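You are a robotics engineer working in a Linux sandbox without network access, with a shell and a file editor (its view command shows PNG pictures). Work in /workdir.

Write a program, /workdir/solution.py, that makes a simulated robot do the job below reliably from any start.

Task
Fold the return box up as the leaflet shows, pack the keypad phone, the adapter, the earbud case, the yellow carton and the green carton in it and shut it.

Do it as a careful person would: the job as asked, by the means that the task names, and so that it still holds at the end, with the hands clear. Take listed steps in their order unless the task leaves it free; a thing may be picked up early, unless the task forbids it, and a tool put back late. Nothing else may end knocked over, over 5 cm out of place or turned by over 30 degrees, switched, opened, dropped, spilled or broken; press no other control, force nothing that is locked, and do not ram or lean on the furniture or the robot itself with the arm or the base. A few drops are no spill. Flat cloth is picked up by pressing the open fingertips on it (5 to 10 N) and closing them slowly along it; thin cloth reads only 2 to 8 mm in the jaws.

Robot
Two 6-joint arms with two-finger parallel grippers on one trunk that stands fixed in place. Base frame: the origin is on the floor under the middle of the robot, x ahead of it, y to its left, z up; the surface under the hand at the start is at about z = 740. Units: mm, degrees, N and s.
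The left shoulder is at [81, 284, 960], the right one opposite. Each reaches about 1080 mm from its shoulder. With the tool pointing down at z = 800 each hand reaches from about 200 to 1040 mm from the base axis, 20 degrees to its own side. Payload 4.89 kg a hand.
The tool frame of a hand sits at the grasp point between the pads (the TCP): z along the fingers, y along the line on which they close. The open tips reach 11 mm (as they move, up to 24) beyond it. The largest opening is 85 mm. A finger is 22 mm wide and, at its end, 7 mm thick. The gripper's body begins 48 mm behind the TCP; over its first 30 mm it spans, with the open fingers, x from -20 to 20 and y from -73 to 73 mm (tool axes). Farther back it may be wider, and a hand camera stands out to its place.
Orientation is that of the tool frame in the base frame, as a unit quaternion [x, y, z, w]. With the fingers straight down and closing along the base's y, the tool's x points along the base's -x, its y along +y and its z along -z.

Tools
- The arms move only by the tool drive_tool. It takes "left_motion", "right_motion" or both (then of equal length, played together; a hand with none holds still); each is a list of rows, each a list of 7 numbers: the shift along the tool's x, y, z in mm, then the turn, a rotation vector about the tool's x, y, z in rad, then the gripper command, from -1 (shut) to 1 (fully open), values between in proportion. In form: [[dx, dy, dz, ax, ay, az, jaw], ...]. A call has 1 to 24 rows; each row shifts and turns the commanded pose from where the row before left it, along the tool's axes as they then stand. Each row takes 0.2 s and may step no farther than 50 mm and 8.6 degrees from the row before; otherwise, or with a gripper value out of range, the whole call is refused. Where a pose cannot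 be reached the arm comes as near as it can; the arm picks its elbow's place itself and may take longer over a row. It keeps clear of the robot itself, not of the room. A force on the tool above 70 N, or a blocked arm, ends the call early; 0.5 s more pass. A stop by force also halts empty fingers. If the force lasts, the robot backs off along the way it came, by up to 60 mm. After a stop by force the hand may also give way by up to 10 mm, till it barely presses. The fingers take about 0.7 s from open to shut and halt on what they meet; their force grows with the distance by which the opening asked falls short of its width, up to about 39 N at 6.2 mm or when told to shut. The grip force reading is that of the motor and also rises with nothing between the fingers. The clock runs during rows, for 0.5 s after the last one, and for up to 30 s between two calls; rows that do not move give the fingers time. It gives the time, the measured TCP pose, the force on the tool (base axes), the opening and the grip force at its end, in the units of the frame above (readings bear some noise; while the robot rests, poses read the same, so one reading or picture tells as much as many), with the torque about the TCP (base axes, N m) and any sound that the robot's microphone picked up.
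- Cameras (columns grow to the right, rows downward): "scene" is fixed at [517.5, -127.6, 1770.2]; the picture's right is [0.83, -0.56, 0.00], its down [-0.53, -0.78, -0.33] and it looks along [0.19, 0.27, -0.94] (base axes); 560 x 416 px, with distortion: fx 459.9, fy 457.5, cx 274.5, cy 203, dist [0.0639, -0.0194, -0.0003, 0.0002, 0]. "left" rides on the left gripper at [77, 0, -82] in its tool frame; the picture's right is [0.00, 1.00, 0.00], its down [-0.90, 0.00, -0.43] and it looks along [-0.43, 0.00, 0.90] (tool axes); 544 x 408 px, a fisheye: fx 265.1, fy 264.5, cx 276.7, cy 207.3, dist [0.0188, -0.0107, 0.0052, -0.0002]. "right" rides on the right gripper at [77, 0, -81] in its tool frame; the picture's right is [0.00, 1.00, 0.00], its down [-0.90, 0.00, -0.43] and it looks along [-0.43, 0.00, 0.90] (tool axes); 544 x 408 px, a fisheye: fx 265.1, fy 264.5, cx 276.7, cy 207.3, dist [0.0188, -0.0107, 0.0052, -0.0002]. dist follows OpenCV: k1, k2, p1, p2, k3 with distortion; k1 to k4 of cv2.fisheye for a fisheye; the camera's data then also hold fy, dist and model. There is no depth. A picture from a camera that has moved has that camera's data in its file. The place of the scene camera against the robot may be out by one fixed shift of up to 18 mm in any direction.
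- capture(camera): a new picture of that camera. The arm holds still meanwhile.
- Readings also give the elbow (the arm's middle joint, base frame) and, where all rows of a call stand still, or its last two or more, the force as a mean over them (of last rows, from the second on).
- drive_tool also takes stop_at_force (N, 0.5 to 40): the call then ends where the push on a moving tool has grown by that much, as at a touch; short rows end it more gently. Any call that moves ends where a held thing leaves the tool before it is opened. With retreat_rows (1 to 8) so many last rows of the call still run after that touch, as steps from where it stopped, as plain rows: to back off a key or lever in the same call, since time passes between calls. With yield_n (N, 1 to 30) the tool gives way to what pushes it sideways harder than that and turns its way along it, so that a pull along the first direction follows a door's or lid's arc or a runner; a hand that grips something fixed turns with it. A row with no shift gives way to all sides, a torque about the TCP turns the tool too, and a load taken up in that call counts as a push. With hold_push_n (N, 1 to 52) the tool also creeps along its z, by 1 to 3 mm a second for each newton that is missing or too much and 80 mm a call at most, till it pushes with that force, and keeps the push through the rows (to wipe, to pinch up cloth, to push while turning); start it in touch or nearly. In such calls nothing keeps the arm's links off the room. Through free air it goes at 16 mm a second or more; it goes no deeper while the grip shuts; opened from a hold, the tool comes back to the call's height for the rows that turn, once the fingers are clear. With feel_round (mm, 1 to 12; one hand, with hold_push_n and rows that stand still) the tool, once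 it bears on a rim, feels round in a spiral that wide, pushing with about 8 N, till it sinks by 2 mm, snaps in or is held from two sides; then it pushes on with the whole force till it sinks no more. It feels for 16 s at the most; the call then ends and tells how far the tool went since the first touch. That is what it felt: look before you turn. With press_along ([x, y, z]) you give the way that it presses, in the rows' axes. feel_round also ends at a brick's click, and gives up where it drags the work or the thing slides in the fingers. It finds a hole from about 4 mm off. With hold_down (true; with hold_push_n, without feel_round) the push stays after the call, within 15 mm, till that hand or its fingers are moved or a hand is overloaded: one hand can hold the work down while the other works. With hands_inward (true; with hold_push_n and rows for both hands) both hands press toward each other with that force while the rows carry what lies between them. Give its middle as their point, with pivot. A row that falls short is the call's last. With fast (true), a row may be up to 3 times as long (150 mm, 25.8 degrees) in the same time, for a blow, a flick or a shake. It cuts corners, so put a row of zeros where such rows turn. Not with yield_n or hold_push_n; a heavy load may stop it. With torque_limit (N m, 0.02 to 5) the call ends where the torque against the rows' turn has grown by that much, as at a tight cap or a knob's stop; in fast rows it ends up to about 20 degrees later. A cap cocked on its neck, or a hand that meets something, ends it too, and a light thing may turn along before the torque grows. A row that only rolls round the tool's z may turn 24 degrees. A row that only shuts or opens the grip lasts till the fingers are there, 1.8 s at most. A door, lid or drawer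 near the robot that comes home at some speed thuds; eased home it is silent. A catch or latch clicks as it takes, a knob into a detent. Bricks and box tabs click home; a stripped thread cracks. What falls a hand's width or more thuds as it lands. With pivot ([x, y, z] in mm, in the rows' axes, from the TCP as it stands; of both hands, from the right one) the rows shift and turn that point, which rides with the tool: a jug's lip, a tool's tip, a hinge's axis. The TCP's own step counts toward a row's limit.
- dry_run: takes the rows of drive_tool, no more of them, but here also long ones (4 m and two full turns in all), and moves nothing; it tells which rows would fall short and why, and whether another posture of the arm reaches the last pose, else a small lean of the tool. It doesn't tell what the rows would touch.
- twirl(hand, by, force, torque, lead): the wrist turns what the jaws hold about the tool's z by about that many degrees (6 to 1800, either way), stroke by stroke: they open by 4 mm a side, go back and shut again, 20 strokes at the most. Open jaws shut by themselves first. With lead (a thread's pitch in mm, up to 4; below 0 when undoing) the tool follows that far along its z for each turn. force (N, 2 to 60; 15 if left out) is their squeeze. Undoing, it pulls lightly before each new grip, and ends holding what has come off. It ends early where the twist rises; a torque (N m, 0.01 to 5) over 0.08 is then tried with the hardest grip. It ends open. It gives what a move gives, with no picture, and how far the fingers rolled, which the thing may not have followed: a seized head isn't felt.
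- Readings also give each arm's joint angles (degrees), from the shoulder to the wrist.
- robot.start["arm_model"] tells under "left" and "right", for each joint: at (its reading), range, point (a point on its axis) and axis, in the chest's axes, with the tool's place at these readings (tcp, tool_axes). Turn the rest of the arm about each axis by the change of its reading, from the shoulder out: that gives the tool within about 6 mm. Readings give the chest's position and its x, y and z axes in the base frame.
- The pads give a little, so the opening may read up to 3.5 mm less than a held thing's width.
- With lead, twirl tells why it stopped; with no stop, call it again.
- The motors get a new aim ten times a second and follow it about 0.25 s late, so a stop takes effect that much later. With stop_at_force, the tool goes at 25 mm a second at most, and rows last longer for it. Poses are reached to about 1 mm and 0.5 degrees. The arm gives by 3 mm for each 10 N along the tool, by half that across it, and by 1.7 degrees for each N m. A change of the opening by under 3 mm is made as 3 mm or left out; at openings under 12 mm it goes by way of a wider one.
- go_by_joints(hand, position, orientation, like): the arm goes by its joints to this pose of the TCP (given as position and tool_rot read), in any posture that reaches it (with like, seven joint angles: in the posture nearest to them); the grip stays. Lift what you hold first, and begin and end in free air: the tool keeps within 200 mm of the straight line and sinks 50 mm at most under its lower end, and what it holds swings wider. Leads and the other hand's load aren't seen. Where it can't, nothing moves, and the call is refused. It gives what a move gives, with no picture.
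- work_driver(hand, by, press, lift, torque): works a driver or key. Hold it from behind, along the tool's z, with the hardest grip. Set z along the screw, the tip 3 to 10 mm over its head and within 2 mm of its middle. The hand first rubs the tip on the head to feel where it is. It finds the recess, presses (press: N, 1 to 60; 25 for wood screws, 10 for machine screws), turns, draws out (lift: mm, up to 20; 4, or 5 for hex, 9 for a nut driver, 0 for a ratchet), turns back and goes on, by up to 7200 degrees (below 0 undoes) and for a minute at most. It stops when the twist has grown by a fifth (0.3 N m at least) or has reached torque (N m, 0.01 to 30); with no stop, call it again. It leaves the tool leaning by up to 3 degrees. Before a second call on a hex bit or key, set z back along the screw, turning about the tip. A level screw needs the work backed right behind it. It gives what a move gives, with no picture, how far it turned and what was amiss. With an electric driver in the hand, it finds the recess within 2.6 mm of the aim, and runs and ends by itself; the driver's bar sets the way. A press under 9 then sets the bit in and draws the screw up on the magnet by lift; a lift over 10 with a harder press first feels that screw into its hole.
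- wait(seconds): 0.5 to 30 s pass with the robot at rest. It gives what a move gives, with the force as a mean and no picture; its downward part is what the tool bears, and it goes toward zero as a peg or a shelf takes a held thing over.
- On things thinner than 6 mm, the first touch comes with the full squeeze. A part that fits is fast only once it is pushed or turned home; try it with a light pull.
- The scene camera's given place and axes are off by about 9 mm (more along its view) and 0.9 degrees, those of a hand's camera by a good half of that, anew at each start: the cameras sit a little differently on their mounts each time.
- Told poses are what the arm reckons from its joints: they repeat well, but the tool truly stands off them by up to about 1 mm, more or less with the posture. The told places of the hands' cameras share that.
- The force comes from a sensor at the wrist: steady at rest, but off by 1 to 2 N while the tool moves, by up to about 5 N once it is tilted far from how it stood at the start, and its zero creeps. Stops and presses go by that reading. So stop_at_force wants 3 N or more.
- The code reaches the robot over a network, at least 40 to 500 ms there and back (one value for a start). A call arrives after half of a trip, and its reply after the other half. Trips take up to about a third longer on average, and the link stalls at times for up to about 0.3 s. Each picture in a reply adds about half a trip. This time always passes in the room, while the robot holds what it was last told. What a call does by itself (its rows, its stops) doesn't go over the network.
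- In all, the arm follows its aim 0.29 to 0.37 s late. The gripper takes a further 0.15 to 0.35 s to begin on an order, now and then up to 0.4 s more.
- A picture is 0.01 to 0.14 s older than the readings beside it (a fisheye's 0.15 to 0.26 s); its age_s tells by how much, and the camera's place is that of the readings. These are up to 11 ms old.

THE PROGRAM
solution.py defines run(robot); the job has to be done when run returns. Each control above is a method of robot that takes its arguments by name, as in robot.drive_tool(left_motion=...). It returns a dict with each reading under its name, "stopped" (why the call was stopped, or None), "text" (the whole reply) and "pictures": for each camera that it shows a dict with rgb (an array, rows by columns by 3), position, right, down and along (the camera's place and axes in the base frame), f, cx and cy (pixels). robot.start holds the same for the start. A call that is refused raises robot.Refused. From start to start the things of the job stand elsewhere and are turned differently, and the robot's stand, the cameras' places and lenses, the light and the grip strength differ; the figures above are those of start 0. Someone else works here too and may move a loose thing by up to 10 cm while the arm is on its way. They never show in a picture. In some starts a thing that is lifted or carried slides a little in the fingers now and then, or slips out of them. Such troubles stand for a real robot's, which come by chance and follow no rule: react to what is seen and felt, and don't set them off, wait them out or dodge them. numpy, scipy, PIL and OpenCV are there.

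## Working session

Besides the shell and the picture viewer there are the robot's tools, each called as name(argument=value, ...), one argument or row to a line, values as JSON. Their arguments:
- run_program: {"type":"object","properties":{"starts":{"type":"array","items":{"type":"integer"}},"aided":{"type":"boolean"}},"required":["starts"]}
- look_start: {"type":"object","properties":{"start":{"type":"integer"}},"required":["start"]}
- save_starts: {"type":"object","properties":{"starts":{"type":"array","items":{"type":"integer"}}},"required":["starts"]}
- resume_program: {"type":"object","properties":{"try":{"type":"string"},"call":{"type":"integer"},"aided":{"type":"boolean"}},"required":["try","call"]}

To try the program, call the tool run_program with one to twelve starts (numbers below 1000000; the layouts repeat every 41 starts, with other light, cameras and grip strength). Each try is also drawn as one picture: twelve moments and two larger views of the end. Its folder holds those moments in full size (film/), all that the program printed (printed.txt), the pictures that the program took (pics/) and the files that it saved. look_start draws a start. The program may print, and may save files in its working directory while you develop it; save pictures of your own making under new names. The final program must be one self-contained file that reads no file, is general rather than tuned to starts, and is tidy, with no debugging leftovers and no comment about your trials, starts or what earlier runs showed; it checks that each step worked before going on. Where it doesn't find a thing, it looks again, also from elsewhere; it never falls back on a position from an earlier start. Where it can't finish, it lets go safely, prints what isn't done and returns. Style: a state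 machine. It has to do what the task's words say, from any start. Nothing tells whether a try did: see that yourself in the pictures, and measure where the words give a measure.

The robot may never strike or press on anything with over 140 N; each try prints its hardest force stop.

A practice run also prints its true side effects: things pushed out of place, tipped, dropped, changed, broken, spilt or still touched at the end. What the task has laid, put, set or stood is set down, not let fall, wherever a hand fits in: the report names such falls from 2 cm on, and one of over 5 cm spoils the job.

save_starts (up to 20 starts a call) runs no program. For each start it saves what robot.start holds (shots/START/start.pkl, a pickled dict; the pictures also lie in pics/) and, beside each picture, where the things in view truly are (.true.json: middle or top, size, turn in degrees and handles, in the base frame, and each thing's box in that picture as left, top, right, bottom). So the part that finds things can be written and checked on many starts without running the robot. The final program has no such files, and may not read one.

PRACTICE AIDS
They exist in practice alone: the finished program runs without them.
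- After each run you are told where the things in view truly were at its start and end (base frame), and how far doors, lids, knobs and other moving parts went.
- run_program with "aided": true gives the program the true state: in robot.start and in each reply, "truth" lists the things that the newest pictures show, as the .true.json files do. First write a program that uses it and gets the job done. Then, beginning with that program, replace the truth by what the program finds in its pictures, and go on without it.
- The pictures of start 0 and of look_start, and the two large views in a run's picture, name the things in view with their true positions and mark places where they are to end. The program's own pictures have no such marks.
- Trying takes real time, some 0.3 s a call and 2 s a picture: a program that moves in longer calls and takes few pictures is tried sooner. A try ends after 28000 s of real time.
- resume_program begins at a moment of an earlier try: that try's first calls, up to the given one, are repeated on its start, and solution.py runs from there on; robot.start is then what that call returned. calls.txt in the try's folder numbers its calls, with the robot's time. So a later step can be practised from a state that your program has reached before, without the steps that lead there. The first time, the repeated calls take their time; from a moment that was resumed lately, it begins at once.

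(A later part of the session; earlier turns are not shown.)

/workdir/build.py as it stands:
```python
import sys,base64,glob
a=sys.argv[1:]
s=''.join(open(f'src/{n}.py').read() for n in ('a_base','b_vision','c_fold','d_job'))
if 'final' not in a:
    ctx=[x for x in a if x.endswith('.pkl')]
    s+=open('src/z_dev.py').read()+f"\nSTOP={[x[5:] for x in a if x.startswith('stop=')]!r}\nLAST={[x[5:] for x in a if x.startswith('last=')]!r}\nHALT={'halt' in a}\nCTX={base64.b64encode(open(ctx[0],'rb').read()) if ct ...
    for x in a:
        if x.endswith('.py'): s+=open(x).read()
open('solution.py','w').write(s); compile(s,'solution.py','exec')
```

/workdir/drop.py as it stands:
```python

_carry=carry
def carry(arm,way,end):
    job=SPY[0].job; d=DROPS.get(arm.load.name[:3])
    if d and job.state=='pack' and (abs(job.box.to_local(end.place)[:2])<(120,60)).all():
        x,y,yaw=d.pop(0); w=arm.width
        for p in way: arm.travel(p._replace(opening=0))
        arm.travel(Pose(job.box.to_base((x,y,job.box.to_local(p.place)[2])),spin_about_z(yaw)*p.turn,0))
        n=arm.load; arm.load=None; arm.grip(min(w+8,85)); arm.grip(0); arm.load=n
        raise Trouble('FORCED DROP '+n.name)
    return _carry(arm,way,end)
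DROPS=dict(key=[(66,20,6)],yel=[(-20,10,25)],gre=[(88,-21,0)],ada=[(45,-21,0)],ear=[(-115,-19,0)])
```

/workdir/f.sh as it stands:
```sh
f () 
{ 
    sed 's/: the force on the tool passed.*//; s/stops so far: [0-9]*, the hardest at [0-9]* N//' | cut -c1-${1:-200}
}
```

```bash
cd /workdir && cat src/c_fold.py
```

```text
# --------------------------------------------------------------------------------------------- folding

def wall_point(wall, top, inner, distance, push=0.0):
    """(Y, z) on the inner wall's outer face, or push deep in it, for these angles of the three front creases."""
    links = ((41.1, wall), (6.7, wall + top), (distance, wall + top + inner), (1.5 - push, wall + top + inner - 90))
    return [-60.6, 1.5] + sum(length * ray(angle) for length, angle in links) * [-1, 1]


def lid_point(back, lid, distance):
    """(Y, z) on the lid's outer face for these angles of the two back creases."""
    return [60.6, 1.5] + 41 * ray(back) + distance * ray(back + lid) + 1.5 * ray(back + lid - 90)


def height_over(arm, pose):
    return arm.pose.place[2] - pose.place[2]


def feel_table(arm, pose_at):
    """The height at which the fingertips meet the table; 0 beyond its edge. pose_at takes their height."""
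    floor = height_over(arm, pose_at(0)) if arm.touch(pose_at(-4), 3) else 0.0
    if floor > 2.5:
        raise Trouble("something lies beside the blank's edge")
    return floor


def slide_blank(rig, course, heading):
    """Takes the flat blank lightly between a fingertip of each hand and guides it through the frames of course.

    heading is the way, in the box frame, from the left finger's edge to the right one's.
    """
    edges = {0: (161.8, 25), 90: (0, 246), 180: (-161.8, 25), 270: (0, -146.5)}
    floors = dict.fromkeys(rig.arms, 0.0)

    def pose_at(arm, box, out, z):
        edge = Frame(*box.to_base(edges[(heading + 90 - 90 * arm.side) % 360]), box.yaw + heading)
        return edge.finger((out * arm.side, 0, floors[arm] + z), 0, (0, -12), (-arm.side, -1))

    def both(*stations):
        return {arm: [pose_at(arm, *station) for station in stations] for arm in rig.arms}

    first, last = course[0], course[-1]
    rig.travel(both((first, 9, 90), (first, 9, 25)))
    for arm in rig.arms:
        floors[arm] = feel_table(arm, lambda z: pose_at(arm, first, 9, z))
    rig.move(both((first, 9, 1), (first, -2, 1)), step=3, dwell=1)
    rig.move(both(*((box, -2, 1) for box in course)), dwell=2)
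    rig.move(both((last, 3, 1), (last, 8, 3), (last, 8, 70)))


def bear_on(arm, pose_at, height, force):
    """Sets the fingertips on card that lies at this height, and keeps pressing; pose_at takes their height."""
    arm.travel(pose_at(max(height + 50, 90)))
    arm.move(pose_at(height + 21))
    if not arm.touch(pose_at(height - 10)) or abs(height_over(arm, pose_at(height))) > 8:
        raise Trouble("the card isn't where it should be held")
    arm.hold_down(force)


def hold_flat(arm, box, spot):
    """Holds the blank on the table at this spot of the arm's own half, the wrist leaning out of the other's way."""
    x, y = spot
    bear_on(arm, lambda z: box.finger((x * arm.side, y, z), 0, (20 * arm.side, 0), (arm.side, 0)), CARD, 40)


def hold_front_wall(arm, box):
    bear_on(arm, lambda z: box.finger((20 * arm.side, -52, z), 0, (0, -42), (0, 1)), 50, 20)


def catch_edge(arm, pose_at, edge, force):
    """Presses the side of a fingertip on the cut edge of a flat panel, so that friction can lift the panel.

    pose_at takes the finger's distance out and its height. Returns both as they are then, and whether
    the edge was felt.
    """
    arm.travel(pose_at(edge + 7, 70))
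    arm.move(pose_at(edge + 7, 22))
    floor = feel_table(arm, lambda z: pose_at(edge + 7, z))
    outward, unloaded = pose_at(1, 0).place - pose_at(0, 0).place, arm.force
    arm.move(pose_at(edge + 7, floor - 0.6), pose_at(edge + 2, floor - 0.6), step=3)
    for depth in force / SIDE_STIFFNESS + 0.3 + np.arange(0, 9, 2):
        arm.move(pose_at(edge - depth, floor - 0.6), step=3)
        if (arm.force - unloaded) @ outward > force - 2:
            return edge - depth, floor, True
    return edge - force / SIDE_STIFFNESS, floor, False


def fold_over(arm, pose_at, length, force, last):
    """Turns a panel from flat over to the angle last; returns the finger's pose for any angle.

    pose_at takes the finger's distance from the crease and its height. A first small lift leaves
    the edge standing off the table, so that the finger then gets a safe hold under it.
    """
    def arc(angle):
        if angle > 90:
            out, z = (length - 6) * ray(angle) + 1.5 * ray(angle - 90)
            return pose_at(out, floor + 1.5 + z)
        preload = (length - reach) * np.interp(angle, [0, 30, 60], [1, 0.9, 0])
        return pose_at(length * cos(angle) + 1.5 * sin(angle) - preload,
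                       floor + min(length * (sin(angle) - angle / 320) - 0.5, 0.75 * length))

    reach, floor, _ = catch_edge(arm, pose_at, length, force)
    arm.move(*[arc(angle) for angle in (0, 2, 5, 8, 12, 16, 22, 27, 32)], dwell=5)
    arm.move(pose_at(length + 6, floor + 12), pose_at(length + 6, floor - 0.3), pose_at(length + 2, floor - 0.3),
             arc(0), step=4)
    angles = (4, 10, 16, 22, 30, 40, 50, 60, 75, 90, 105, 120, 135, 150, 160)
    arm.move(*[arc(angle) for angle in angles if angle < last], arc(last))
    return arc


def beside(arm, box, crease, y):
    """The finger's pose beside a side wall or wing, for a distance from its crease and a height."""
    return lambda out, z: box.finger((arm.side * (crease + out), y, z), 90 * arm.side, rim=(-arm.side, 0))


def crease_side(arm, box):
    """Presses the side wall far over, since it springs back by nearly half."""
    arc = fold_over(arm, beside(arm, box, 121.6, 0), 40.2, 9, 145)
    arm.hold_down(22)
    arm.rig.wait(3)
    arm.take_aim_from_reading()
    arm.holding_down = False
    arm.move(arc(135), arc(120), arc(100), shifted(arc(90), UP * 20), shifted(arc(60), UP * 35))


def crease_wing(arm, box):
    arc = fold_over(arm, beside(arm, box, 117.1, 162), 32.9, 11, 178)
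    arm.move(arm.aim, dwell=15)
    arm.move(arc(150), arc(135), arc(120), arc(100), shifted(arc(80), UP * 25), shifted(arc(80), UP * 45))


def crease_flap(arm, box):
    """Creases the flap only lightly: it holds the lid shut by springing against the front wall."""
    def pose_at(out, z):
        return box.finger((75 * arm.side, 212.6 + out, z), 0, (22 * arm.side, -10), (arm.side, -1))

    arc = fold_over(arm, pose_at, 33.4, 15, 110)
    loaded = arm.force
    arm.move(arc(90), arc(70), arc(50), shifted(arc(35), UP * 15), shifted(arc(50), UP * 60))
    if np.linalg.norm(loaded - arm.force) < 2.5:
        raise Trouble("the flap slipped off the finger")


def crease_ear(arm, box, end):
    """Sweeps the front (end -1) or back (end 1) ear of a standing side wall in and far round.

    The finger rises and draws outward on the way, which keeps the ear's tip up out of the tab's slot.
    """
    def pose_at(angle, above=0):
        normal = ray(angle)
        radius, z, lean = (np.interp(angle, [45, 110, 140], values) for values in ([37, 27, 33], [6, 16, 6], [8, 8, 0]))
        place = [121.6, 57.2] + radius * ray(angle + 90) + normal * (1.4 + abs(normal) @ FINGER_HALF)
        return box.finger((*place * [arm.side, end], z + above), 90 * arm.side, (lean * arm.side, 0))

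    arm.travel(pose_at(-75, 55))
    arm.move(pose_at(-75, 10), *[pose_at(angle) for angle in range(-75, 46, 15)])
    if arm.move(*[pose_at(angle) for angle in (60, 75, 90, 105, 120, 135)], stop_at_force=10):
        arm.move(pose_at(60), pose_at(30))
        raise Trouble("an ear caught on something")
    arm.move(pose_at(150), pose_at(158), dwell=10 if end > 0 else 5)
    arm.move(*[pose_at(angle) for angle in (140, 120, 100, 80, 60)], pose_at(60, 55))


def lift_front_wall(arm, box):
    """Lifts the front wall by the inner wall's side edge, so that it stays high enough for a finger to get under it."""
    def pose_at(out, floor, angle=0):
        bend = np.interp(angle, [0, 10, 25, 55], [0, 2.5, 5, 6])
        y, z = wall_point(angle, bend, bend, 21)
        return box.finger((arm.side * out, y, floor + z), 90 * arm.side, rim=(-arm.side, 1))

    reach, floor, felt = catch_edge(arm, pose_at, 116.8, 12)
    if not felt:
        return arm.move(pose_at(130, floor), pose_at(130, floor + 70))
    angles = (1, 3, 5, 8, 12, 16, 20, 25, 30, 37, 45, 52, 60, 68, 76, 82, 88)
    arm.move(*[pose_at(reach - min(angle, 20) / 20, floor - 0.5, angle) for angle in (*angles, 80, 70, 60, 50)],
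             pose_at(130, floor + 5, 50), pose_at(130, floor + 45, 50))


def roll_front_wall(arm, box):
    """One finger stands the front wall up, the other rolls the inner wall over the ears."""
    def jaws(front, rear):
        return box.jaws(40 * arm.side, front, rear, arm.side)

    def push(wall, top, inner, opening, depth=0):
        lower = np.interp(wall + top + inner, [125, 145], [1, 0])
        rear = wall_point(wall, top, inner, 27 + 3 * lower, depth) - 7 * lower * ray(45)
        return jaws(rear - opening * ray(45), rear)

    arm.travel(jaws((-165, 70), (-155, 80)))
    arm.move(jaws((-168, 8), (-158, 18)), push(17, 0, 0, 14))
    unloaded = arm.force
    arm.move(*[push(*stage) for stage in ((30, 0, 0, 14), (42, 0, 0, 14), (55, 3, 2, 18), (70, 6, 4, 24), (85, 8, 7, 30, 1),
                                          (90, 20, 10, 36, 2), (90, 35, 12, 38, 2), (89, 50, 12, 40, 2))])
    if np.linalg.norm(arm.force - unloaded) < 2.5:
        raise Trouble("the front wall isn't on the fingers")
    for front, *rear in ((-64.5, -30, 53), (-64.5, -34, 49), (-64.5, -37, 49), (-64.5, -36, 43), (-64, -35, 36.5),
                         (-63.6, -35, 30), (-63.6, -36.5, 25), (-63.6, -39.5, 21.5)):
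        arm.move(jaws((front, 20), rear))
        if arm.force[2] > 28:
            raise Trouble("the inner wall doesn't go down")
    arm.move(*[jaws((-62.6, z), (-34, z)) for z in (20, 12, 4)], step=4)


def pinch_front_wall(arm, helper, box):
    """Squeezes the inner wall home. Its tabs scrape over the bottom, so a weak grip needs the other hand's help."""
    def helping(z, opening):
        return box.finger((80 * helper.side, -63.5 + max(opening, 13) / 2, z), 90 * helper.side,
                          (12 * helper.side, 0), (helper.side, 0))._replace(opening=opening)

    for opening in (22, 17, 13, 0):
        pose = box.jaws(40 * arm.side, (-62.6, 4), (max(opening, 9) - 62.6, 4), arm.side)
        arm.move(pose._replace(opening=opening), dwell=3)
    hands = [arm]
    if arm.width > 11.5:
        hands.append(helper)
        arm.move(pose._replace(place=arm.pose.place, opening=0))
        helper.lift(70)
        helper.travel(helping(75, 34))
        helper.move(shifted(helping(75, 34), box.turn.apply([0, -3, 0])), helping(4, 30), step=15)
        helper.move(helping(4, 20), dwell=3)
        helper.move(helping(4, 0), dwell=5)
        arm.rig.move({hand: [shifted(hand.aim, box.turn.apply([0, -2, 0]))] for hand in hands}, dwell=5)
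    home = arm.width < 11.5
    arm.rig.move({hand: [hand.pose._replace(opening=30)] for hand in hands}, dwell=2)
    arm.rig.move({hand: [shifted(hand.aim, UP * 65)] for hand in hands})
    if not home:
        raise Trouble("the inner wall doesn't go home")


def seat_tabs(arm, box, x):
    """Presses the top of the rolled wall, which drives its tabs into their slots."""
    def pose_at(z):
        return box.finger((x, -52, z), 90 * arm.side)

    arm.travel(pose_at(70))
    arm.move(pose_at(56))
    if arm.touch(pose_at(38)) and arm.rig.clicks < 2:
        arm.move(shifted(arm.aim, -7 * UP), step=2)
    arm.move(pose_at(70))


def raise_back_wall(arm, box):
    """Takes the lid by its wing and swings it up, which creases the back wall; it then stays half raised."""
    def pose_at(angle, opening, above=0):
        y, z = [60.6, 1.5] + 107.4 * ray(angle) + 20.5 * ray(angle + 90)
        turn = box.attitude(0, (0, -8 - angle * 52 / 90))
        return Pose(box.to_base((116 * arm.side, y, z + above)) - turn.apply(UP * 12), turn, opening)

    arm.travel(pose_at(0, 30, 150), pose_at(0, 30, 50))
    if arm.touch(pose_at(0, 30), 6):
        raise Trouble("the wing isn't standing where it should")
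    arm.grip(0)
    if not 1 < arm.width < 7:
        raise Trouble("the wing isn't in the fingers")
    arm.move(*[pose_at(angle, 0) for angle in (5, *range(10, 91, 10))], dwell=10)
    kept = arm.width > 1
    arm.move(*[pose_at(angle, 0) for angle in (80, 70, 60)])
    arm.grip(26)
    arm.move(*[shifted(arm.aim, box.turn.apply([0, -30, z])) for z in (40, 90)])
    if not kept:
        raise Trouble("the wing slipped out of the fingers")


def lid_finger(box, point, x=5, lean=(22, 0)):
    return box.finger((x, *point), 0, lean, (1, -1))


def swing_lid(arm, box):
    """Pushes the lid over from behind till it hangs two thirds shut, then keeps it there from near its hinge."""
    arm.travel(lid_finger(box, (100, 190), 40, (28, 0)))
    arm.move(*[lid_finger(box, point, 40, (28, 0)) for point in ((185, 170), (185, 85))])
    arm.move(*[lid_finger(box, lid_point(back, 0, 111) - [0, 15], x, (lean, 0))
               for back, x, lean in ((55, 40, 28), (65, 30, 26), (75, 20, 24), (85, 10, 22))])
    arm.move(*[lid_finger(box, lid_point(90, lid, distance))
               for lid, distance in ((0, 95), (10, 90), (20, 85), (30, 80), (40, 80), (50, 80), (60, 80))])
    arm.move(lid_finger(box, lid_point(90, 60, 60) - [0, 1], lean=(22, 5)),
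             lid_finger(box, lid_point(90, 62, 40) - [0, 3], lean=(22, 12)))


def tuck_flap(left, right, box):
    """The left finger bends the flap in behind the front wall while the right one lowers the lid."""
    def tucking(y, z):
        return box.finger((0, y, z), 0, (-23, -4), (-1, 1))

    def lowering(depth):
        return lid_finger(box, lid_point(90, 67, 40) - [0, depth], lean=(22, 12))

    left.take_aim_from_reading()
    left.holding_down = False
    left.move(*[shifted(left.aim, box.turn.apply(shift)) for shift in ([0, -15, 15], [0, -40, 25])])
    right.move(lowering(3))
    left.travel(tucking(-85, 61))
    left.move(*[tucking(*point) for point in ((-68, 61), (-62, 54), (-56, 49), (-50, 48), (-43, 48))], step=5)
    right.move(lowering(6), lowering(10), lowering(14), step=2)
    left.move(tucking(-60, 52), tucking(-66, 80), step=10)
    right.move(lowering(17), step=2)
    left.move(tucking(-34, 80), tucking(-34, 62))
    left.touch(tucking(-34, 42), 12)
    right.take_aim_from_reading()
    right.move(shifted(right.aim, UP * 10), shifted(right.aim, box.turn.apply([80, 0, 80])))
    left.rig.wait(4)
    left.move(tucking(-34, 50), tucking(-34, 80), step=4)


def carry(arm, way, end):
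    """Takes the load along the way and lowers it toward end; tells whether it got all the way down."""
    width = arm.width
    for pose in way:
        arm.travel(pose._replace(opening=0))
        if arm.width < width - 6:
            raise Trouble(f"the {arm.load.name} slipped out of the fingers")
    arm.touch(shifted(end, -5 * UP)._replace(opening=0), 4)
    if arm.width < width - 6:
        raise Trouble(f"the {arm.load.name} slipped out of the fingers")
    return height_over(arm, end) < 9


def release(arm):
    arm.load = None
    arm.grip(min(arm.width + 10, FULL_OPENING))
    arm.move(shifted(arm.aim, UP * 30), shifted(arm.aim, UP * 85))


def draw_along(arm, pose, shift):
    """Sets the fingertips on a thing's top, at about this pose, and draws it by shift."""
    if not arm.touch(shifted(pose, -12 * UP), 3):
        raise Trouble("there is nothing under the fingertips")
    down = [float(value) for value in arm.aim.turn.inv().apply(-UP)]
    arm.move(*[arm.aim] * 5, shifted(arm.aim, shift), step=5, hold_push_n=5, press_along=down)
    arm.lift(70)
```

```bash
cd /workdir && cat src/b_vision.py
```

```text
# ---------------------------------------------------------------------------------------------- seeing

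TABLE_Z = 740.0
CARD = 3.0   # thickness of the card
CELL = 4.0   # size of a cell of the table's map
GRID = np.stack(np.meshgrid(np.arange(200, 1400, CELL), np.arange(-720, 720, CELL), indexing="ij"), -1)
MOUNT_SPREAD = np.array([5.0, 5.0, 5.0, 0.6, 0.6, 0.6])  # how far off a hand's camera may sit, and be turned

# The rims of the box's panels on its right half, from front to back, and how high each stands.
RIMS = {
    "inner wall": ([(0, -146.5), (49, -146.5), (51, -149.2), (84, -149.2), (86, -146.5), (115.3, -146.5),
                    (117.8, -109.3)], CARD),
    "front ear": ([(123.7, -109.3), (150.5, -109.3), (160.3, -89), (160.3, -57.5)], CARD),
    "side": ([(161.8, -57.5), (161.8, 57.5)], CARD),
    "back ear": ([(160.3, 57.5), (160.3, 86), (150.5, 106), (123.7, 106)], CARD),
    "wing": ([(118, 108), (128, 111), (138, 121), (150, 144), (150, 194), (118, 206)], CARD),
    "flap": ([(111.5, 213), (101.5, 246), (0, 246)], CARD),
    "flat front wall": ([(122.3, -101), (122.3, -66)], CARD),
    "flat back wall": ([(121.6, 66), (121.6, 101)], CARD),
    "raised front": ([(0, -61.4), (120, -61.4)], 44.3),
    "raised side": ([(121.4, -55), (121.4, 55)], 41.7),
}
FLAT_BLANK = ("inner wall", "front ear", "side", "back ear", "wing", "flap")
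BLANK_SHAPE = np.array([point for name in FLAT_BLANK for point in RIMS[name][0]], float)
BLANK_SHAPE = np.concatenate([BLANK_SHAPE, BLANK_SHAPE[::-1] * [-1, 1]])

CARD_EDGES = (("card", "table"),)

Outline = namedtuple("Outline", "points normals heights")


def outline_of(lines, spacing, margin):
    """Evenly spread points along (corners, height) lines that run counterclockwise round a thing."""
    parts = []
    for corners, height in lines:
        for a, b in zip(np.array(corners[:-1], float), np.array(corners[1:], float)):
            length = np.linalg.norm(b - a)
            if length > 2 * margin:
                along, count = (b - a) / length, max(1, round((length - 2 * margin) / spacing))
                parts += [(a + along * (margin + (length - 2 * margin) * (k + 0.5) / count),
                           (along[1], -along[0]), height) for k in range(count)]
    return Outline(*map(np.array, zip(*parts)))


def both(*names):
    """These rims on the left and on the right."""
    return set(product(names, (-1, 1)))


def box_outline(rims):
    lines = [([(x * side, y) for x, y in RIMS[name][0][::side]], RIMS[name][1]) for name, side in sorted(rims)]
    return outline_of(lines, 5.0, 2.0)


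def rounded_shape(size, radius):
    """The corners of a rectangle with rounded corners, counterclockwise."""
    return np.array([(np.array(size[:2]) / 2 - radius) * np.sign(ray(45 + quarter)) + radius * ray(quarter + angle)
                     for quarter in range(0, 360, 90) for angle in np.linspace(0, 90, 2 + int(radius / 4))])


def patch(xs, ys, zs=(0,)):
    return np.array([[(x, y, z) for x in xs for y in ys for z in zs]], float)


def on_map(*shapes, margin=0.0):
    """The cells of the table's map that these polygons cover, grown by margin."""
    cells = np.zeros(GRID.shape[:2], np.uint8)
    for shape in shapes:
        cv2.fillPoly(cells, [np.round((shape[:, 1::-1] - GRID[0, 0, ::-1]) / CELL).astype(np.int32)], 1)
    return distance_to(cells > 0) <= margin


def distance_to(cells):
    return CELL * cv2.distanceTransform(np.uint8(~cells), cv2.DIST_L2, cv2.DIST_MASK_PRECISE)


class Picture:
    """A picture of a hand's camera. Its colours are told against the table's, which cancels tint and shade."""

    def __init__(self, data, mount):
        self.mount = mount
        self.place = np.array(data["position"], float)
        self.axes = np.array([data["right"], data["down"], data["along"]], float)
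        self.focal, self.centre = np.array([data["f"], data["fy"]]), np.array([data["cx"], data["cy"]])
        self.dist = np.array(data["dist"][:4], float)
        self.rgb = np.float32(data["rgb"])
        logs = np.log(cv2.GaussianBlur(self.rgb, (0, 0), 0.7) + 4)
        red, blue, light = logs[..., 0] - logs[..., 1], logs[..., 2] - logs[..., 1], logs.mean(-1)
        brown = (red > 0.12) & (red < 0.6) & (blue < -0.22) & (blue > -0.9) & (light > 3.8)
        if brown.sum() < 1500:
            raise Trouble("a picture shows no table")
        red, blue, light = (layer - np.median(layer[brown]) for layer in (red, blue, light))
        rows, columns = np.indices(light.shape)
        clear = np.hypot(columns - self.centre[0], rows - self.centre[1]) < 1.07 * self.focal[0]
        clear[[0, -1]] = clear[:, [0, -1]] = False
        table = np.float32((np.hypot(red / 0.12, blue / 0.18) < 1) & (light > -1.5) & clear)
        grey = (abs(red + 0.28) < 0.15) & (abs(blue - 0.37) < 0.18)
        shade = cv2.blur(table * light, (41, 41)) / (cv2.blur(table, (41, 41)) + 0.01)
        dark = ((grey & (light - shade < -0.1)) | (light < -1.3)) & (table == 0)
        _, blobs = cv2.connectedComponents(np.uint8(dark | ~clear))
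        fingers = (blobs == blobs[0, 0]) & (rows > self.centre[1] + 30)
        glossy = grey & (light - shade < 0.35)
        kinds = {
            "table": table > 0,
            "thing": table == 0,
            "card": grey & (light > -0.55),
            "green": (red < -0.48) & (blue < 0.3),
            "yellow": (red < -0.06) & (red > -0.42) & (blue < -0.16) & (light - shade > -0.6),
            "pink": (red > -0.1) & (blue > 0.33) & (light > -0.5),
            "blue": (red < -0.25) & (blue > 0.58),
            "black": (dark | glossy) & ~fingers & (blue < 0.58) & (red > -0.48),
            "bright mark": np.clip(cv2.blur(cv2.morphologyEx(light, cv2.MORPH_TOPHAT, np.ones((7, 7))), (3, 3)) / 0.3, 0, 1),
        }
        self.kinds = {name: np.float32(kind * clear) for name, kind in kinds.items()}
        self.kinds |= {"not " + name: clear - kind for name, kind in self.kinds.items()}
        self.kinds |= {"darker": (0.5 - 2 * light) * clear, "lighter": (0.5 + 2 * light) * clear}

    def project(self, points, mount=None):
        mount = self.mount if mount is None else mount
        turn = Rotation.from_rotvec(mount[3:], degrees=True).as_matrix()
        x, y, z = np.moveaxis(((points - self.place) @ self.axes.T - mount[:3]) @ turn, -1, 0)
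        radius = np.hypot(x, y) + 1e-9
        angle = np.minimum(np.arctan2(radius, z), 1.5)
        scale = angle * np.polyval([*self.dist[::-1], 1], angle ** 2) / radius
        return np.stack([x * scale, y * scale], -1) * self.focal + self.centre

    @staticmethod
    def read(layer, pixels):
        return cv2.remap(layer, np.float32(pixels), None, cv2.INTER_LINEAR)

    def shows(self, kind, points):
        """How much each of these points (rows by columns by 3) looks like that kind of surface."""
        return self.read(self.kinds[kind], self.project(points))

    def mapped(self, kind, height):
        return self.shows(kind, np.dstack([GRID, np.full(GRID.shape[:2], TABLE_Z + height)]))

    def silhouette(self, outline, frame):
        """The outline as it is seen from here: the foot of the faces in view and the top of the others."""
        facing = ((frame.to_local(self.place)[:2] - outline.points) * outline.normals).sum(-1) > 0
        return np.column_stack([outline.points, np.where(facing, 0, outline.heights)])

    def edges(self, outline, frame, contrasts, reach):
        """Looks across the outline, within reach pixels, for a step between an (inside, outside) pair of kinds."""
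        points = self.silhouette(outline, frame)
        normals = np.column_stack([outline.normals, 0 * outline.heights])
        pixels = self.project(frame.to_base(points))
        along = self.project(frame.to_base(points + np.cross(UP, normals))) - pixels
        across = np.stack([-along[:, 1], along[:, 0]], -1) / (np.linalg.norm(along, axis=1, keepdims=True) + 1e-9)
        across *= np.sign(((self.project(frame.to_base(points + normals)) - pixels) * across).sum(-1))[:, None]
        steps = np.arange(-2 * reach - 14, 2 * reach + 15) / 2
        lines = pixels[:, None] + steps[:, None] * across[:, None]
        middle, depths = np.arange(14, len(steps) - 14), np.arange(4, 8)[:, None]
        near = np.min([np.where(self.read(self.kinds[inside], lines)[:, middle - depths].mean(1)
                                + self.read(self.kinds[outside], lines)[:, middle + depths].mean(1) > 1.6,
                                abs(steps[middle]) + 100 * rank, np.inf)
                       for rank, (inside, outside) in enumerate(contrasts)], 0)
        found = np.flatnonzero(np.isfinite(near.min(1)))
        colours, at = self.read(self.rgb, lines)[found], middle[near[found].argmin(1)]
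        for _ in range(3):
            window = np.take_along_axis(colours, (at[:, None] + np.arange(-6, 7))[..., None], 1)
            within, beyond = window[:, :2].mean(1), window[:, -2:].mean(1)
            contrast = within - beyond
            share = ((window - beyond[:, None]) * contrast[:, None]).sum(-1) / ((contrast ** 2).sum(-1)[:, None] + 1)
            offset = steps[at] + (np.clip(share, 0, 1).sum(1) - 6.5) / 2
            at = np.clip(np.round(2 * (offset - steps[0])).astype(int), 6, len(steps) - 7)
        return found, points[found], pixels[found] + offset[:, None] * across[found], across[found]


def fit_outline(pictures, outline, frame, contrasts=CARD_EDGES, reaches=(10, 5, 3, 2), calibrate=False):
    """Moves frame till the outline lies on the pictures' edges; with calibrate, corrects the cameras too.

    Returns the frame, and for each point of the outline whether an edge was seen right on it.
    """
    mounts = list({id(picture.mount): picture.mount for picture in pictures}.values()) if calibrate else []
    slots = {id(mount): slice(3 + 6 * k, 9 + 6 * k) for k, mount in enumerate(mounts)}
    guess = np.array([*frame.origin[:2], frame.yaw])
    values = np.concatenate([guess, *mounts])
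    for reach in reaches:
        edges = [picture.edges(outline, frame, contrasts, reach) for picture in pictures]

        def misses(trial):
            moved = Frame(*trial[:2], frame.origin[2], trial[2])
            return [((picture.project(moved.to_base(points), trial[slots[id(picture.mount)]] if calibrate else None)
                      - pixels) * across).sum(-1) for picture, (_, points, pixels, across) in zip(pictures, edges)]

        def errors(trial):
            return np.concatenate([*misses(trial), (trial[:3] - guess) / 50,
                                   *(trial[slot] / MOUNT_SPREAD for slot in slots.values())])

        values = least_squares(errors, values, loss="cauchy", f_scale=reach / 4, x_scale="jac", max_nfev=15).x
        frame = Frame(*values[:2], frame.origin[2], wrap(values[2]))
        for mount in mounts:
            mount[:] = values[slots[id(mount)]]
    seen = np.zeros(len(outline.points), bool)
    for (found, *_), miss in zip(edges, misses(values)):
        seen[found[abs(miss) < 0.65 * reaches[-1]]] = True
    return frame, seen


def pins_down(outline, seen):
    """How many points' worth of edge were seen across the direction in which a fit is least sure."""
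    return np.linalg.eigvalsh(outline.normals[seen].T @ outline.normals[seen])[0]


def share_bare(pictures, outline, frame):
    """How much of the rim in view shows bare table, which speaks against the box being there."""
    normals = np.column_stack([outline.normals, 0 * outline.heights])
    table, card = (sum(picture.shows(kind, frame.to_base(picture.silhouette(outline, frame) - 4 * normals)[None]).sum()
                       for picture in pictures) for kind in ("table", "card"))
    return table / (table + card + 1)


def sweep_for_box(pictures, outline, frame):
    """The place round about frame at which the outline best parts card from table."""
    shifts = np.array([(x, y, 0) for x in range(-120, 121, 8) for y in range(-120, 121, 8)])
    normals = np.column_stack([outline.normals, 0 * outline.heights])
    trials = []
    for yaw in frame.yaw + np.arange(-40, 41, 4):
        turned, score = Frame(*frame.origin, yaw), 0
        for picture in pictures[-4:]:
            rim = picture.silhouette(outline, turned)
            inner, outer = (turned.to_base(rim + depth * normals)[::3] + shifts[:, None] for depth in (-8, 8))
            score += (picture.shows("card", inner) * picture.shows("table", outer)).sum(1)
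        trials.append((score.max(), Frame(*(frame.origin + shifts[score.argmax()]), yaw)))
    return max(trials, key=lambda trial: trial[0])[1]


def search_blank(pictures):
    """Finds the flat blank anywhere on the table; returns its frame and the share of its rim that was seen."""
    table, card = (sum(picture.mapped(kind, CARD) for picture in pictures) for kind in ("table", "card"))
    table, card = (layer / np.maximum(table + card, 1) for layer in (table, card))
    half = int(300 / CELL)
    best = []
    for yaw in range(-180, 180, 4):
        inside = np.zeros((2 * half + 1, 2 * half + 1), np.uint8)
        corners = Frame(0, 0, 0, yaw).to_base(BLANK_SHAPE)[:, 1::-1] / CELL + half
        cv2.fillPoly(inside, [np.round(corners).astype(np.int32)], 1)
        ring = np.float32(cv2.dilate(inside, np.ones((7, 7))) - inside)
        inside = np.float32(inside) / inside.sum()
        score = (cv2.filter2D(table, -1, ring / ring.sum() - 6 * inside, borderType=cv2.BORDER_CONSTANT)
                 + cv2.filter2D(card, -1, inside / 2, borderType=cv2.BORDER_CONSTANT))
        best.append((score.max(), yaw, GRID[np.unravel_index(score.argmax(), score.shape)]))
    first = max(best, key=lambda entry: entry[0])
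    second = max((entry for entry in best if abs(wrap(entry[1] - first[1])) > 150), key=lambda entry: entry[0])
    outline = box_outline(both(*FLAT_BLANK))
    fits = [max((fit_outline([picture], outline, Frame(*place, TABLE_Z, yaw))
                 for picture in pictures), key=lambda fit: fit[1].sum()) for _, yaw, place in (first, second)]
    frame, seen = max(fits, key=lambda fit: fit[1].sum())
    return frame, seen.mean()


class Item:
    """A thing to be packed: its looks, its place in the box, and where it was last seen."""

    def __init__(self, name, size, radius, colour, grip_axis, berth, berth_closing, marks=None):
        self.name, self.size, self.colour = name, size, colour
        self.marks = marks  # points of its top that are bright, and points that are plain
        self.grip_axis, self.berth, self.berth_closing = grip_axis, berth, berth_closing
        self.berth_yaw = berth_closing + 90 * grip_axis
        self.shape = rounded_shape(size, radius)
        self.outline = outline_of([([*self.shape, self.shape[0]], size[2] - radius / 8)], 3.0, 1.0)
        self.contrasts = (("thing", "table"), ("darker", "lighter") if colour == "black" else (colour, "not " + colour))
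        self.frame = None
        self.packed = False
        self.attempts = 0  # at gripping it where it lies

    def footprint(self):
        return self.frame.to_base(self.shape)

    def shows_marks(self, picture, frame, shifts):
        """For each shift of the frame, how plainly the item's marks show, either way round; 0 if it has none."""
        if not self.marks:
            return np.zeros(len(shifts))
        bright, plain = ([picture.shows("bright mark", frame.to_base(np.concatenate(points, 1) * [1, way, 1])
                                        + shifts[:, None]).mean(1) for way in (-1, 1)] for points in self.marks)
        return np.maximum(np.subtract(bright, plain).max(0), 0)

    def fit(self, picture, frame):
        """The item's frame near this one, and the share of its outline that bears the fit out."""
        reach = int(np.clip(round(3.4 * picture.focal[0] / np.linalg.norm(picture.place - frame.origin)), 2, 5))
        contrasts = self.contrasts[:1] if self.colour == "black" else self.contrasts  # shadows would mislead it
        frame, seen = fit_outline([picture], self.outline, frame, contrasts, (reach + 2, reach, reach))
        rim = picture.silhouette(self.outline, frame)
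        rim[:, :2] -= 5 * self.outline.normals
        tinted = picture.shows(self.colour, frame.to_base(rim)[None]).mean()
        worst_side = min(seen[self.outline.normals @ ray(angle) > 0.7].mean() for angle in range(0, 360, 90))
        marked, = self.shows_marks(picture, frame, np.zeros((1, 3)))
        return frame, max((2 * seen.mean() + worst_side) / 3, marked) * (tinted > 0.25)

    def clues(self, picture, region, floor):
        """Places in this region of the map at which the item's colour shows."""
        patches = np.uint8((picture.mapped(self.colour, floor - TABLE_Z + self.size[2] / 2) > 0.5) & region)
        patches = cv2.morphologyEx(patches, cv2.MORPH_CLOSE, np.ones((3, 3)))
        _, labels, stats, middles = cv2.connectedComponentsWithStats(patches)
        areas = stats[:, cv2.CC_STAT_AREA] * CELL ** 2 / (self.size[0] * self.size[1])
        for label in range(1, len(areas)):
            if 0.2 < areas[label] < 3:
                yield GRID[0, 0] + CELL * middles[label, ::-1]
            if areas[label] > 1.5 and self.colour == "black" and region.mean() < 0.03:  # it may lie in a shadow
                yield from GRID[::8, ::8][cv2.dilate(np.uint8(labels == label), np.ones((3, 3)))[::8, ::8] > 0]

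    def sweep(self, picture, around, spacing, turns):
        """Tries the outline in a lattice of places and at these turns; returns the best score and its frame."""
        shifts = spacing * patch(range(-6, 7), range(-6, 7))[0]
        normals = np.column_stack([self.outline.normals, 0 * self.outline.heights])
        trials = []
        for turn in turns:
            frame = Frame(*around.origin, around.yaw + turn)
            rim = picture.silhouette(self.outline, frame)
            inner, outer = (picture.project(frame.to_base(rim + depth * normals)[::2] + shifts[:, None])
                            for depth in (-2.5, 3.5))
            steps = [picture.read(picture.kinds[inside], inner) + picture.read(picture.kinds[outside], outer) - 1
                     for inside, outside in self.contrasts]
            score = ((np.clip(steps, -1, 1).sum(0) + picture.read(picture.kinds[self.colour], inner)).mean(1)
                     + 2 * self.shows_marks(picture, frame, shifts))
            trials.append((score.max(), Frame(*(frame.origin + shifts[score.argmax()]), frame.yaw)))
        return max(trials, key=lambda trial: trial[0])

    def search(self, picture, region, floor=TABLE_Z):
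        """The best fit within this region of the map, and its score."""
        guesses = sorted((self.sweep(picture, Frame(*clue, floor, 0), 3, range(0, 180, 9))
                          for clue in self.clues(picture, region, floor)), key=lambda guess: -guess[0])
        fits = [self.fit(picture, self.sweep(picture, guess, 1, quarter + np.arange(-6, 7, 3))[1])
                for _, guess in guesses[:4] for quarter in (0, 90)]
        return max(fits, key=lambda fit: round(fit[1], 2), default=(None, 0.0))


def things_to_pack():
    """In the order of packing: the back row of the box first, gripped across it, then the front row."""
    prongs_and_print = ([patch((-6.4, 6.4), (5.5, 9.5, 13.5, 17.5), (18,)), patch((-9, -3, 3, 9), (-11,), (18,))],
                        [patch((-13, 0, 13), (7, 16), (18,)), patch((-6.4, 6.4), (-4, 0), (18,))])
    return [Item("keypad phone", (44, 98, 17), 7, "blue", 0, (48, 26), 90),
            Item("yellow carton", (38, 72, 18), 1, "yellow", 0, (-55, 29), 90),
            Item("green carton", (38, 56, 17), 1, "green", 1, (69, -21), 0),
            Item("adapter", (36, 44, 18), 4, "black", 1, (-3, -21), 0, prongs_and_print),
            Item("earbud case", (48, 42, 18), 15, "pink", 0, (-72, -19), 0)]


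def table_top(pictures, blank):
    """The cells of the map that are table, bare or under the blank or a small thing, and the x of its near edge."""
    bare = np.uint8(np.max([picture.mapped("table", 0) for picture in pictures], 0) > 0.5)
    bare = cv2.morphologyEx(cv2.morphologyEx(bare, cv2.MORPH_CLOSE, np.ones((3, 3))), cv2.MORPH_OPEN, np.ones((3, 3)))
    _, labels, stats, _ = cv2.connectedComponentsWithStats(bare)
    bare = np.isin(labels, 1 + np.flatnonzero(stats[1:, cv2.CC_STAT_AREA] * CELL ** 2 > 30000))
    columns = bare.any(0) & (abs(GRID[0, :, 1]) < 450)
    if not columns.any():
        raise Trouble("the table isn't in view")
    edge = np.percentile(GRID[bare[:, columns].argmax(0), 0, 0], 25)
    top = np.uint8(bare | on_map(blank, margin=8))
    top = cv2.morphologyEx(top, cv2.MORPH_CLOSE, cv2.getStructuringElement(cv2.MORPH_ELLIPSE, (21, 21)))
    return (top > 0) & (GRID[..., 0] >= edge), edge
```

```bash
cd /workdir && python build.py runs/054_start48/ctx_292.pkl drop.py
```

```text
(no output)
```

resume_program(
  try="runs/054_start48",
  call=292,
  aided=true,
)

```text
start 48: the program crashed; ended at 639 s after 34 calls; force stops 0; side effects: none; picture: runs/055_start48/film.png
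truly, at the start (base frame, mm): return box middle [773.0, -42.0, 741.0], turned -74.0 degrees; keypad phone middle [733.0, -299.0, 748.0], turned 73.0 degrees; return box inside top [775.0, -42.0, 743.0], turned -74.0 degrees; adapter middle [961.0, 221.0, 749.0], turned 138.0 degrees; earbud case middle [799.0, 191.0, 749.0], turned -176.0 degrees; yellow carton middle [884.0, -337.0, 749.0], turned 141.0 degrees; green carton middle [689.0, 193.0, 748.0], turned 3.0 degrees; return box right front ear middle [732.0, -201.0, 741.0], turned to 0.0 degrees (shut 90.0, open 0.0); return box right side middle [812.0, -179.0, 741.0], turned to 0.0 degrees (shut 90.0, open 0.0); return box inner wall middle [649.0, -77.0, 741.0], turned to -0.0 degrees (shut 90.0, open 0.0); return box wall top middle [672.0, -71.0, 741.0], turned to -0.0 degrees (shut 90.0, open 0.0); return box front wall middle [695.0, -64.0, 741.0], turned to -0.0 degrees (shut 90.0, open 0.0); return box left front ear middle [654.0, 72.0, 741.0], turned to 0.0 degrees (shut 90.0, open 0.0); return box right back ear middle [889.0, -156.0, 741.0], turned to 0.0 degrees (shut 90.0, open 0.0); return box left side middle [734.0, 95.0, 741.0], turned to 0.0 degrees (shut 90.0, open 0.0)
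truly, at the end (base frame, mm): return box middle [707.0, 1.0, 741.0], turned -91.0 degrees; keypad phone middle [724.0, -259.0, 748.0], turned 5.0 degrees; return box inside top [709.0, 1.0, 743.0], turned -91.0 degrees; adapter middle [900.0, 240.0, 749.0], turned 138.0 degrees; earbud case middle [800.0, 241.0, 749.0], turned -176.0 degrees; yellow carton middle [884.0, -337.0, 749.0], turned 141.0 degrees; green carton middle [688.0, 240.0, 748.0], turned 3.0 degrees; return box right side middle [705.0, -120.0, 762.0], turned to 90.6 degrees (shut 90.0, open 0.0); return box right lid wing middle [829.0, -117.0, 820.0], turned to 90.4 degrees (shut 90.0, open 0.0); return box right back ear middle [764.0, -97.0, 762.0], turned to 87.3 degrees (shut 90.0, open 0.0); return box wall top middle [649.0, 2.0, 783.0], turned to 82.7 degrees (shut 90.0, open 0.0); return box back wall middle [783.0, 0.0, 755.0], turned to 42.5 degrees (shut 90.0, open 0.0); return box inner wall middle [653.0, 2.0, 763.0], turned to 96.2 degrees (shut 90.0, open 0.0); return box lid middle [839.0, -1.0, 807.0], turned to 0.1 degrees (shut 90.0, open 0.0); return box front wall middle [646.0, 2.0, 762.0], turned to 89.3 degrees (shut 90.0, open 0.0); return box lid flap middle [878.0, -1.0, 861.0], turned to 52.9 degrees (shut 90.0, open 0.0)
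truly, parts that move: return box right front ear turns from 90 (shut) to 0 (open) degrees: 0 at the start, -77.5 to 157.5 on the way, 89.5 at the end; return box right side turns from 90 (shut) to 0 (open) degrees: 0 at the start, 0 to 160.4 on the way, 90.6 at the end; return box inner wall turns from 90 (shut) to 0 (open) degrees: -0 at the start, -0.1 to 108.3 on the way, 96.2 at the end; return box wall top turns from 90 (shut) to 0 (open) degrees: -0 at the start, -0.6 to 98.9 on the way, 82.7 at the end; return box front wall turns from 90 (shut) to 0 (open) degrees: -0 at the start, -0 to 93.7 on the way, 89.3 at the end; return box left front ear turns from 90 (shut) to 0 (open) degrees: 0 at the start, -77.2 to 158 on the way, 89.5 at the end; return box right back ear turns from 90 (shut) to 0 (open) degrees: 0 at the start, -77.5 to 157.3 on the way, 87.3 at the end; return box left side turns from 90 (shut) to 0 (open) degrees: 0 at the start, 0 to 160.3 on the way, 90.7 at the end
Trouble in packing the things: FORCED DROP keypad phone
Traceback (most recent call last):
  File "solution.py", line 1679, in run
    try: job.run()
         ~~~~~~~^^
  File "solution.py", line 1057, in run
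    self.state = self.step()
                 ~~~~~~~~~^^
  File "solution.py", line 1661, in step
    if s.state in ('pack','clear'): spy.out('   ',*[f'{i.name[:3]}{s.box.to_local(i.frame.origin).round().astype(int)}{wrap(i.frame.yaw-s.box.yaw,180):.0f}{"P"*i.packed}' for i in s.items])
                                                                                                                                                            ~~~^~~~~~~~~
TypeError: can't multiply sequence by non-int of type 'numpy.bool'
```

```bash
cd /workdir && sed -i 's/{"P"\*i.packed}/{"P"*bool(i.packed)}/' src/z_dev.py && . ./f.sh && cat runs/055_start48/log.txt | f 170 | head -50; python build.py runs/054_start48/ctx_292.pkl drop.py
```

```text
=== pack after call 292 [0] box [706.4 0.2 740.0 -90.8]
    key[295  32   0]-12 yel[333 181   0]53 gre[-238  -22    0]-86 ada[-242  190    0]49 ear[-243   91    0]-88
293 [579] watch_box  r[0.2 40.3 224.0] F[0.2 -0.3 -0.5] w0  
295 [579] look right0 
296 [584] pick  r[299.9 51.2 110.6] F[-0.2 0.1 0.0] w58  RFE=90 RS=91
298 [584] look right1 
299 [587] pick  r[299.4 32.1 52.3] F[-0.0 0.2 -0.3] w58  
300 [589] pick  r[298.9 30.6 26.0] F[-0.4 -0.1 -0.1] w58  
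301 [591] grip  r[298.8 30.8 26.1] F[-0.2 -0.3 -0.2] w44 g39  
302 [592] carry  r[298.8 31.1 74.7] F[-0.2 -0.4 -1.7] w44 g40  
303 [595] carry  r[214.4 25.9 74.7] F[0.3 -0.4 -1.1] w44 g39  
304 [597] carry  r[47.8 25.8 75.2] F[0.2 -0.3 -1.2] w44 g40  
305 [598] carry  r[65.7 20.0 75.6] F[-0.5 -0.3 -0.7] w44 g40  
306 [600] grip  r[65.6 20.0 75.6] F[-0.4 -0.2 -0.5] w52  
307 [602] grip  r[65.6 20.0 75.6] F[-0.5 -0.1 -0.4] w0  
!!! FORCED DROP keypad phone
309 [605] lift  r[66.3 20.5 104.7] F[-0.1 -0.3 -0.8] w0  
310 [606] withdraw  r[66.6 20.1 185.0] F[-0.3 -0.5 -0.6] w0  
311 [610] withdraw  r[382.1 -141.5 239.8] F[-0.3 -0.6 -0.4] w0  LBE=87 LFE=90 LS=91
=== pack after call 311 [610] box [706.4 0.2 740.0 -90.9]
    key[66 20  0]-16 yel[333 181   0]53 gre[-238  -22    0]-86 ada[-242  190    0]49 ear[-243   90    0]-88
312 [612] watch_box  l[1.3 39.7 222.0] F[-0.1 -1.4 0.0] w0  
314 [612] look left2  T:key[66 21 11]-84/0
315 [617] withdraw  l[-379.0 -152.7 239.9] F[0.3 -0.5 -0.5] w0  
316 [621] pick  r[86.4 23.0 113.9] F[-0.4 -0.1 -0.3] w58  
318 [621] look right3  T:key[65 20 11]-84/0
319 [624] pick  r[66.4 19.2 73.8] F[-0.4 -0.2 -0.1] w58  
320 [627] pick  r[66.4 19.3 28.7] F[0.0 -0.3 -0.4] w58  
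321 [629] grip  r[66.3 19.3 28.7] F[0.1 -0.6 -0.3] w44 g39  
322 [630] carry  r[65.9 19.1 82.6] F[-0.2 -0.0 -1.6] w44 g39  
323 [632] carry  r[259.6 21.6 83.3] F[-0.3 0.3 -1.1] w44 g39  
324 [636] carry  r[259.3 21.2 25.6] F[0.0 -0.3 0.1] w44 g40 stopped in row 
325 [638] grip  r[259.2 21.1 25.6] F[0.4 -0.7 -0.4] w54  
326 [639] release  r[259.4 21.4 111.3] F[0.0 -0.4 -1.1] w54  
=== pack after call 326 [639] box [707.1 -0.5 740.0 -91.0]
!!! CRASH Traceback (most recent call last):
  File "solution.py", line 1679, in run
    try: job.run()
         ~~~~~~~^^
  File "solution.py", line 1057, in run
    self.state = self.step()
                 ~~~~~~~~~^^
  File "solution.py", line 1661, in step
    if s.state in ('pack','clear'): spy.out('   ',*[f'{i.name[:3]}{s.box.to_local(i.frame.origin).round().astype(int)}{wrap(i.frame.yaw-s.box.yaw,180):.0f}{"P"*i.packed}'
                                                                                                                                                            ~~~^~~~~~~~~
TypeError: can't multiply sequence by non-int of type 'numpy.bool'

END 639.0 BW=42 FW=89 IW=96 LBE=87 LF=53 LFE=90 LLW=100 LS=91 RBE=87 RFE=90 RLW=90 RS=91 WT=83
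```

resume_program(
  try="runs/054_start48",
  call=292,
  aided=true,
)

```text
start 48: the program ran to its end; ended at 962 s after 202 calls; force stops 0; side effects: keypad phone was let fall 5 cm into its place; adapter was let fall 3 cm into its place; earbud case was let fall 4 cm into its place; green carton was let fall 3 cm into its place; picture: runs/056_start48/film.png
truly, at the start (base frame, mm): return box middle [773.0, -42.0, 741.0], turned -74.0 degrees; keypad phone middle [733.0, -299.0, 748.0], turned 73.0 degrees; return box inside top [775.0, -42.0, 743.0], turned -74.0 degrees; adapter middle [961.0, 221.0, 749.0], turned 138.0 degrees; earbud case middle [799.0, 191.0, 749.0], turned -176.0 degrees; yellow carton middle [884.0, -337.0, 749.0], turned 141.0 degrees; green carton middle [689.0, 193.0, 748.0], turned 3.0 degrees; return box right front ear middle [732.0, -201.0, 741.0], turned to 0.0 degrees (shut 90.0, open 0.0); return box right side middle [812.0, -179.0, 741.0], turned to 0.0 degrees (shut 90.0, open 0.0); return box inner wall middle [649.0, -77.0, 741.0], turned to -0.0 degrees (shut 90.0, open 0.0); return box wall top middle [672.0, -71.0, 741.0], turned to -0.0 degrees (shut 90.0, open 0.0); return box front wall middle [695.0, -64.0, 741.0], turned to -0.0 degrees (shut 90.0, open 0.0); return box left front ear middle [654.0, 72.0, 741.0], turned to 0.0 degrees (shut 90.0, open 0.0); return box right back ear middle [889.0, -156.0, 741.0], turned to 0.0 degrees (shut 90.0, open 0.0); return box left side middle [734.0, 95.0, 741.0], turned to 0.0 degrees (shut 90.0, open 0.0)
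truly, at the end (base frame, mm): return box middle [708.0, 1.0, 741.0], turned -91.0 degrees; keypad phone middle [733.0, -49.0, 751.0], turned -1.0 degrees; return box inside top [710.0, 1.0, 743.0], turned -91.0 degrees; adapter middle [680.0, 11.0, 752.0], turned -177.0 degrees; earbud case middle [690.0, 70.0, 752.0], turned 90.0 degrees; yellow carton middle [737.0, 56.0, 752.0], turned 179.0 degrees; green carton middle [686.0, -69.0, 751.0], turned 0.0 degrees; return box left side middle [710.0, 123.0, 762.0], turned to 90.7 degrees (shut 90.0, open 0.0); return box right side middle [706.0, -120.0, 762.0], turned to 90.6 degrees (shut 90.0, open 0.0); return box right lid wing middle [711.0, -116.0, 768.0], turned to 90.4 degrees (shut 90.0, open 0.0); return box left lid wing middle [714.0, 116.0, 768.0], turned to 98.2 degrees (shut 90.0, open 0.0); return box right back ear middle [764.0, -97.0, 762.0], turned to 89.3 degrees (shut 90.0, open 0.0); return box left back ear middle [767.0, 98.0, 762.0], turned to 89.3 degrees (shut 90.0, open 0.0); return box wall top middle [650.0, 2.0, 783.0], turned to 83.1 degrees (shut 90.0, open 0.0); return box front wall middle [647.0, 2.0, 762.0], turned to 89.3 degrees (shut 90.0, open 0.0); return box lid flap middle [659.0, 2.0, 767.0], turned to 86.4 degrees (shut 90.0, open 0.0)
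truly, parts that move: return box right front ear turns from 90 (shut) to 0 (open) degrees: 0 at the start, 0 to 89.5 on the way, 89.5 at the end; return box right side turns from 90 (shut) to 0 (open) degrees: 0 at the start, 0 to 90.6 on the way, 90.6 at the end; return box inner wall turns from 90 (shut) to 0 (open) degrees: -0 at the start, -0 to 96.2 on the way, 96 at the end; return box wall top turns from 90 (shut) to 0 (open) degrees: -0 at the start, -0 to 83.1 on the way, 83.1 at the end; return box front wall turns from 90 (shut) to 0 (open) degrees: -0 at the start, -0 to 90.6 on the way, 89.3 at the end; return box left front ear turns from 90 (shut) to 0 (open) degrees: 0 at the start, 0 to 89.5 on the way, 89.5 at the end; return box right back ear turns from 90 (shut) to 0 (open) degrees: 0 at the start, 0 to 90 on the way, 89.3 at the end; return box left side turns from 90 (shut) to 0 (open) degrees: 0 at the start, 0 to 90.7 on the way, 90.7 at the end
Trouble in packing the things: FORCED DROP keypad phone
Trouble in packing the things: FORCED DROP yellow carton
Trouble in packing the things: FORCED DROP green carton
Trouble in packing the things: FORCED DROP adapter
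The adapter can't be put straight, and stays where it lies in the box.
Trouble in packing the things: FORCED DROP earbud case
The box is folded, packed and shut.
```

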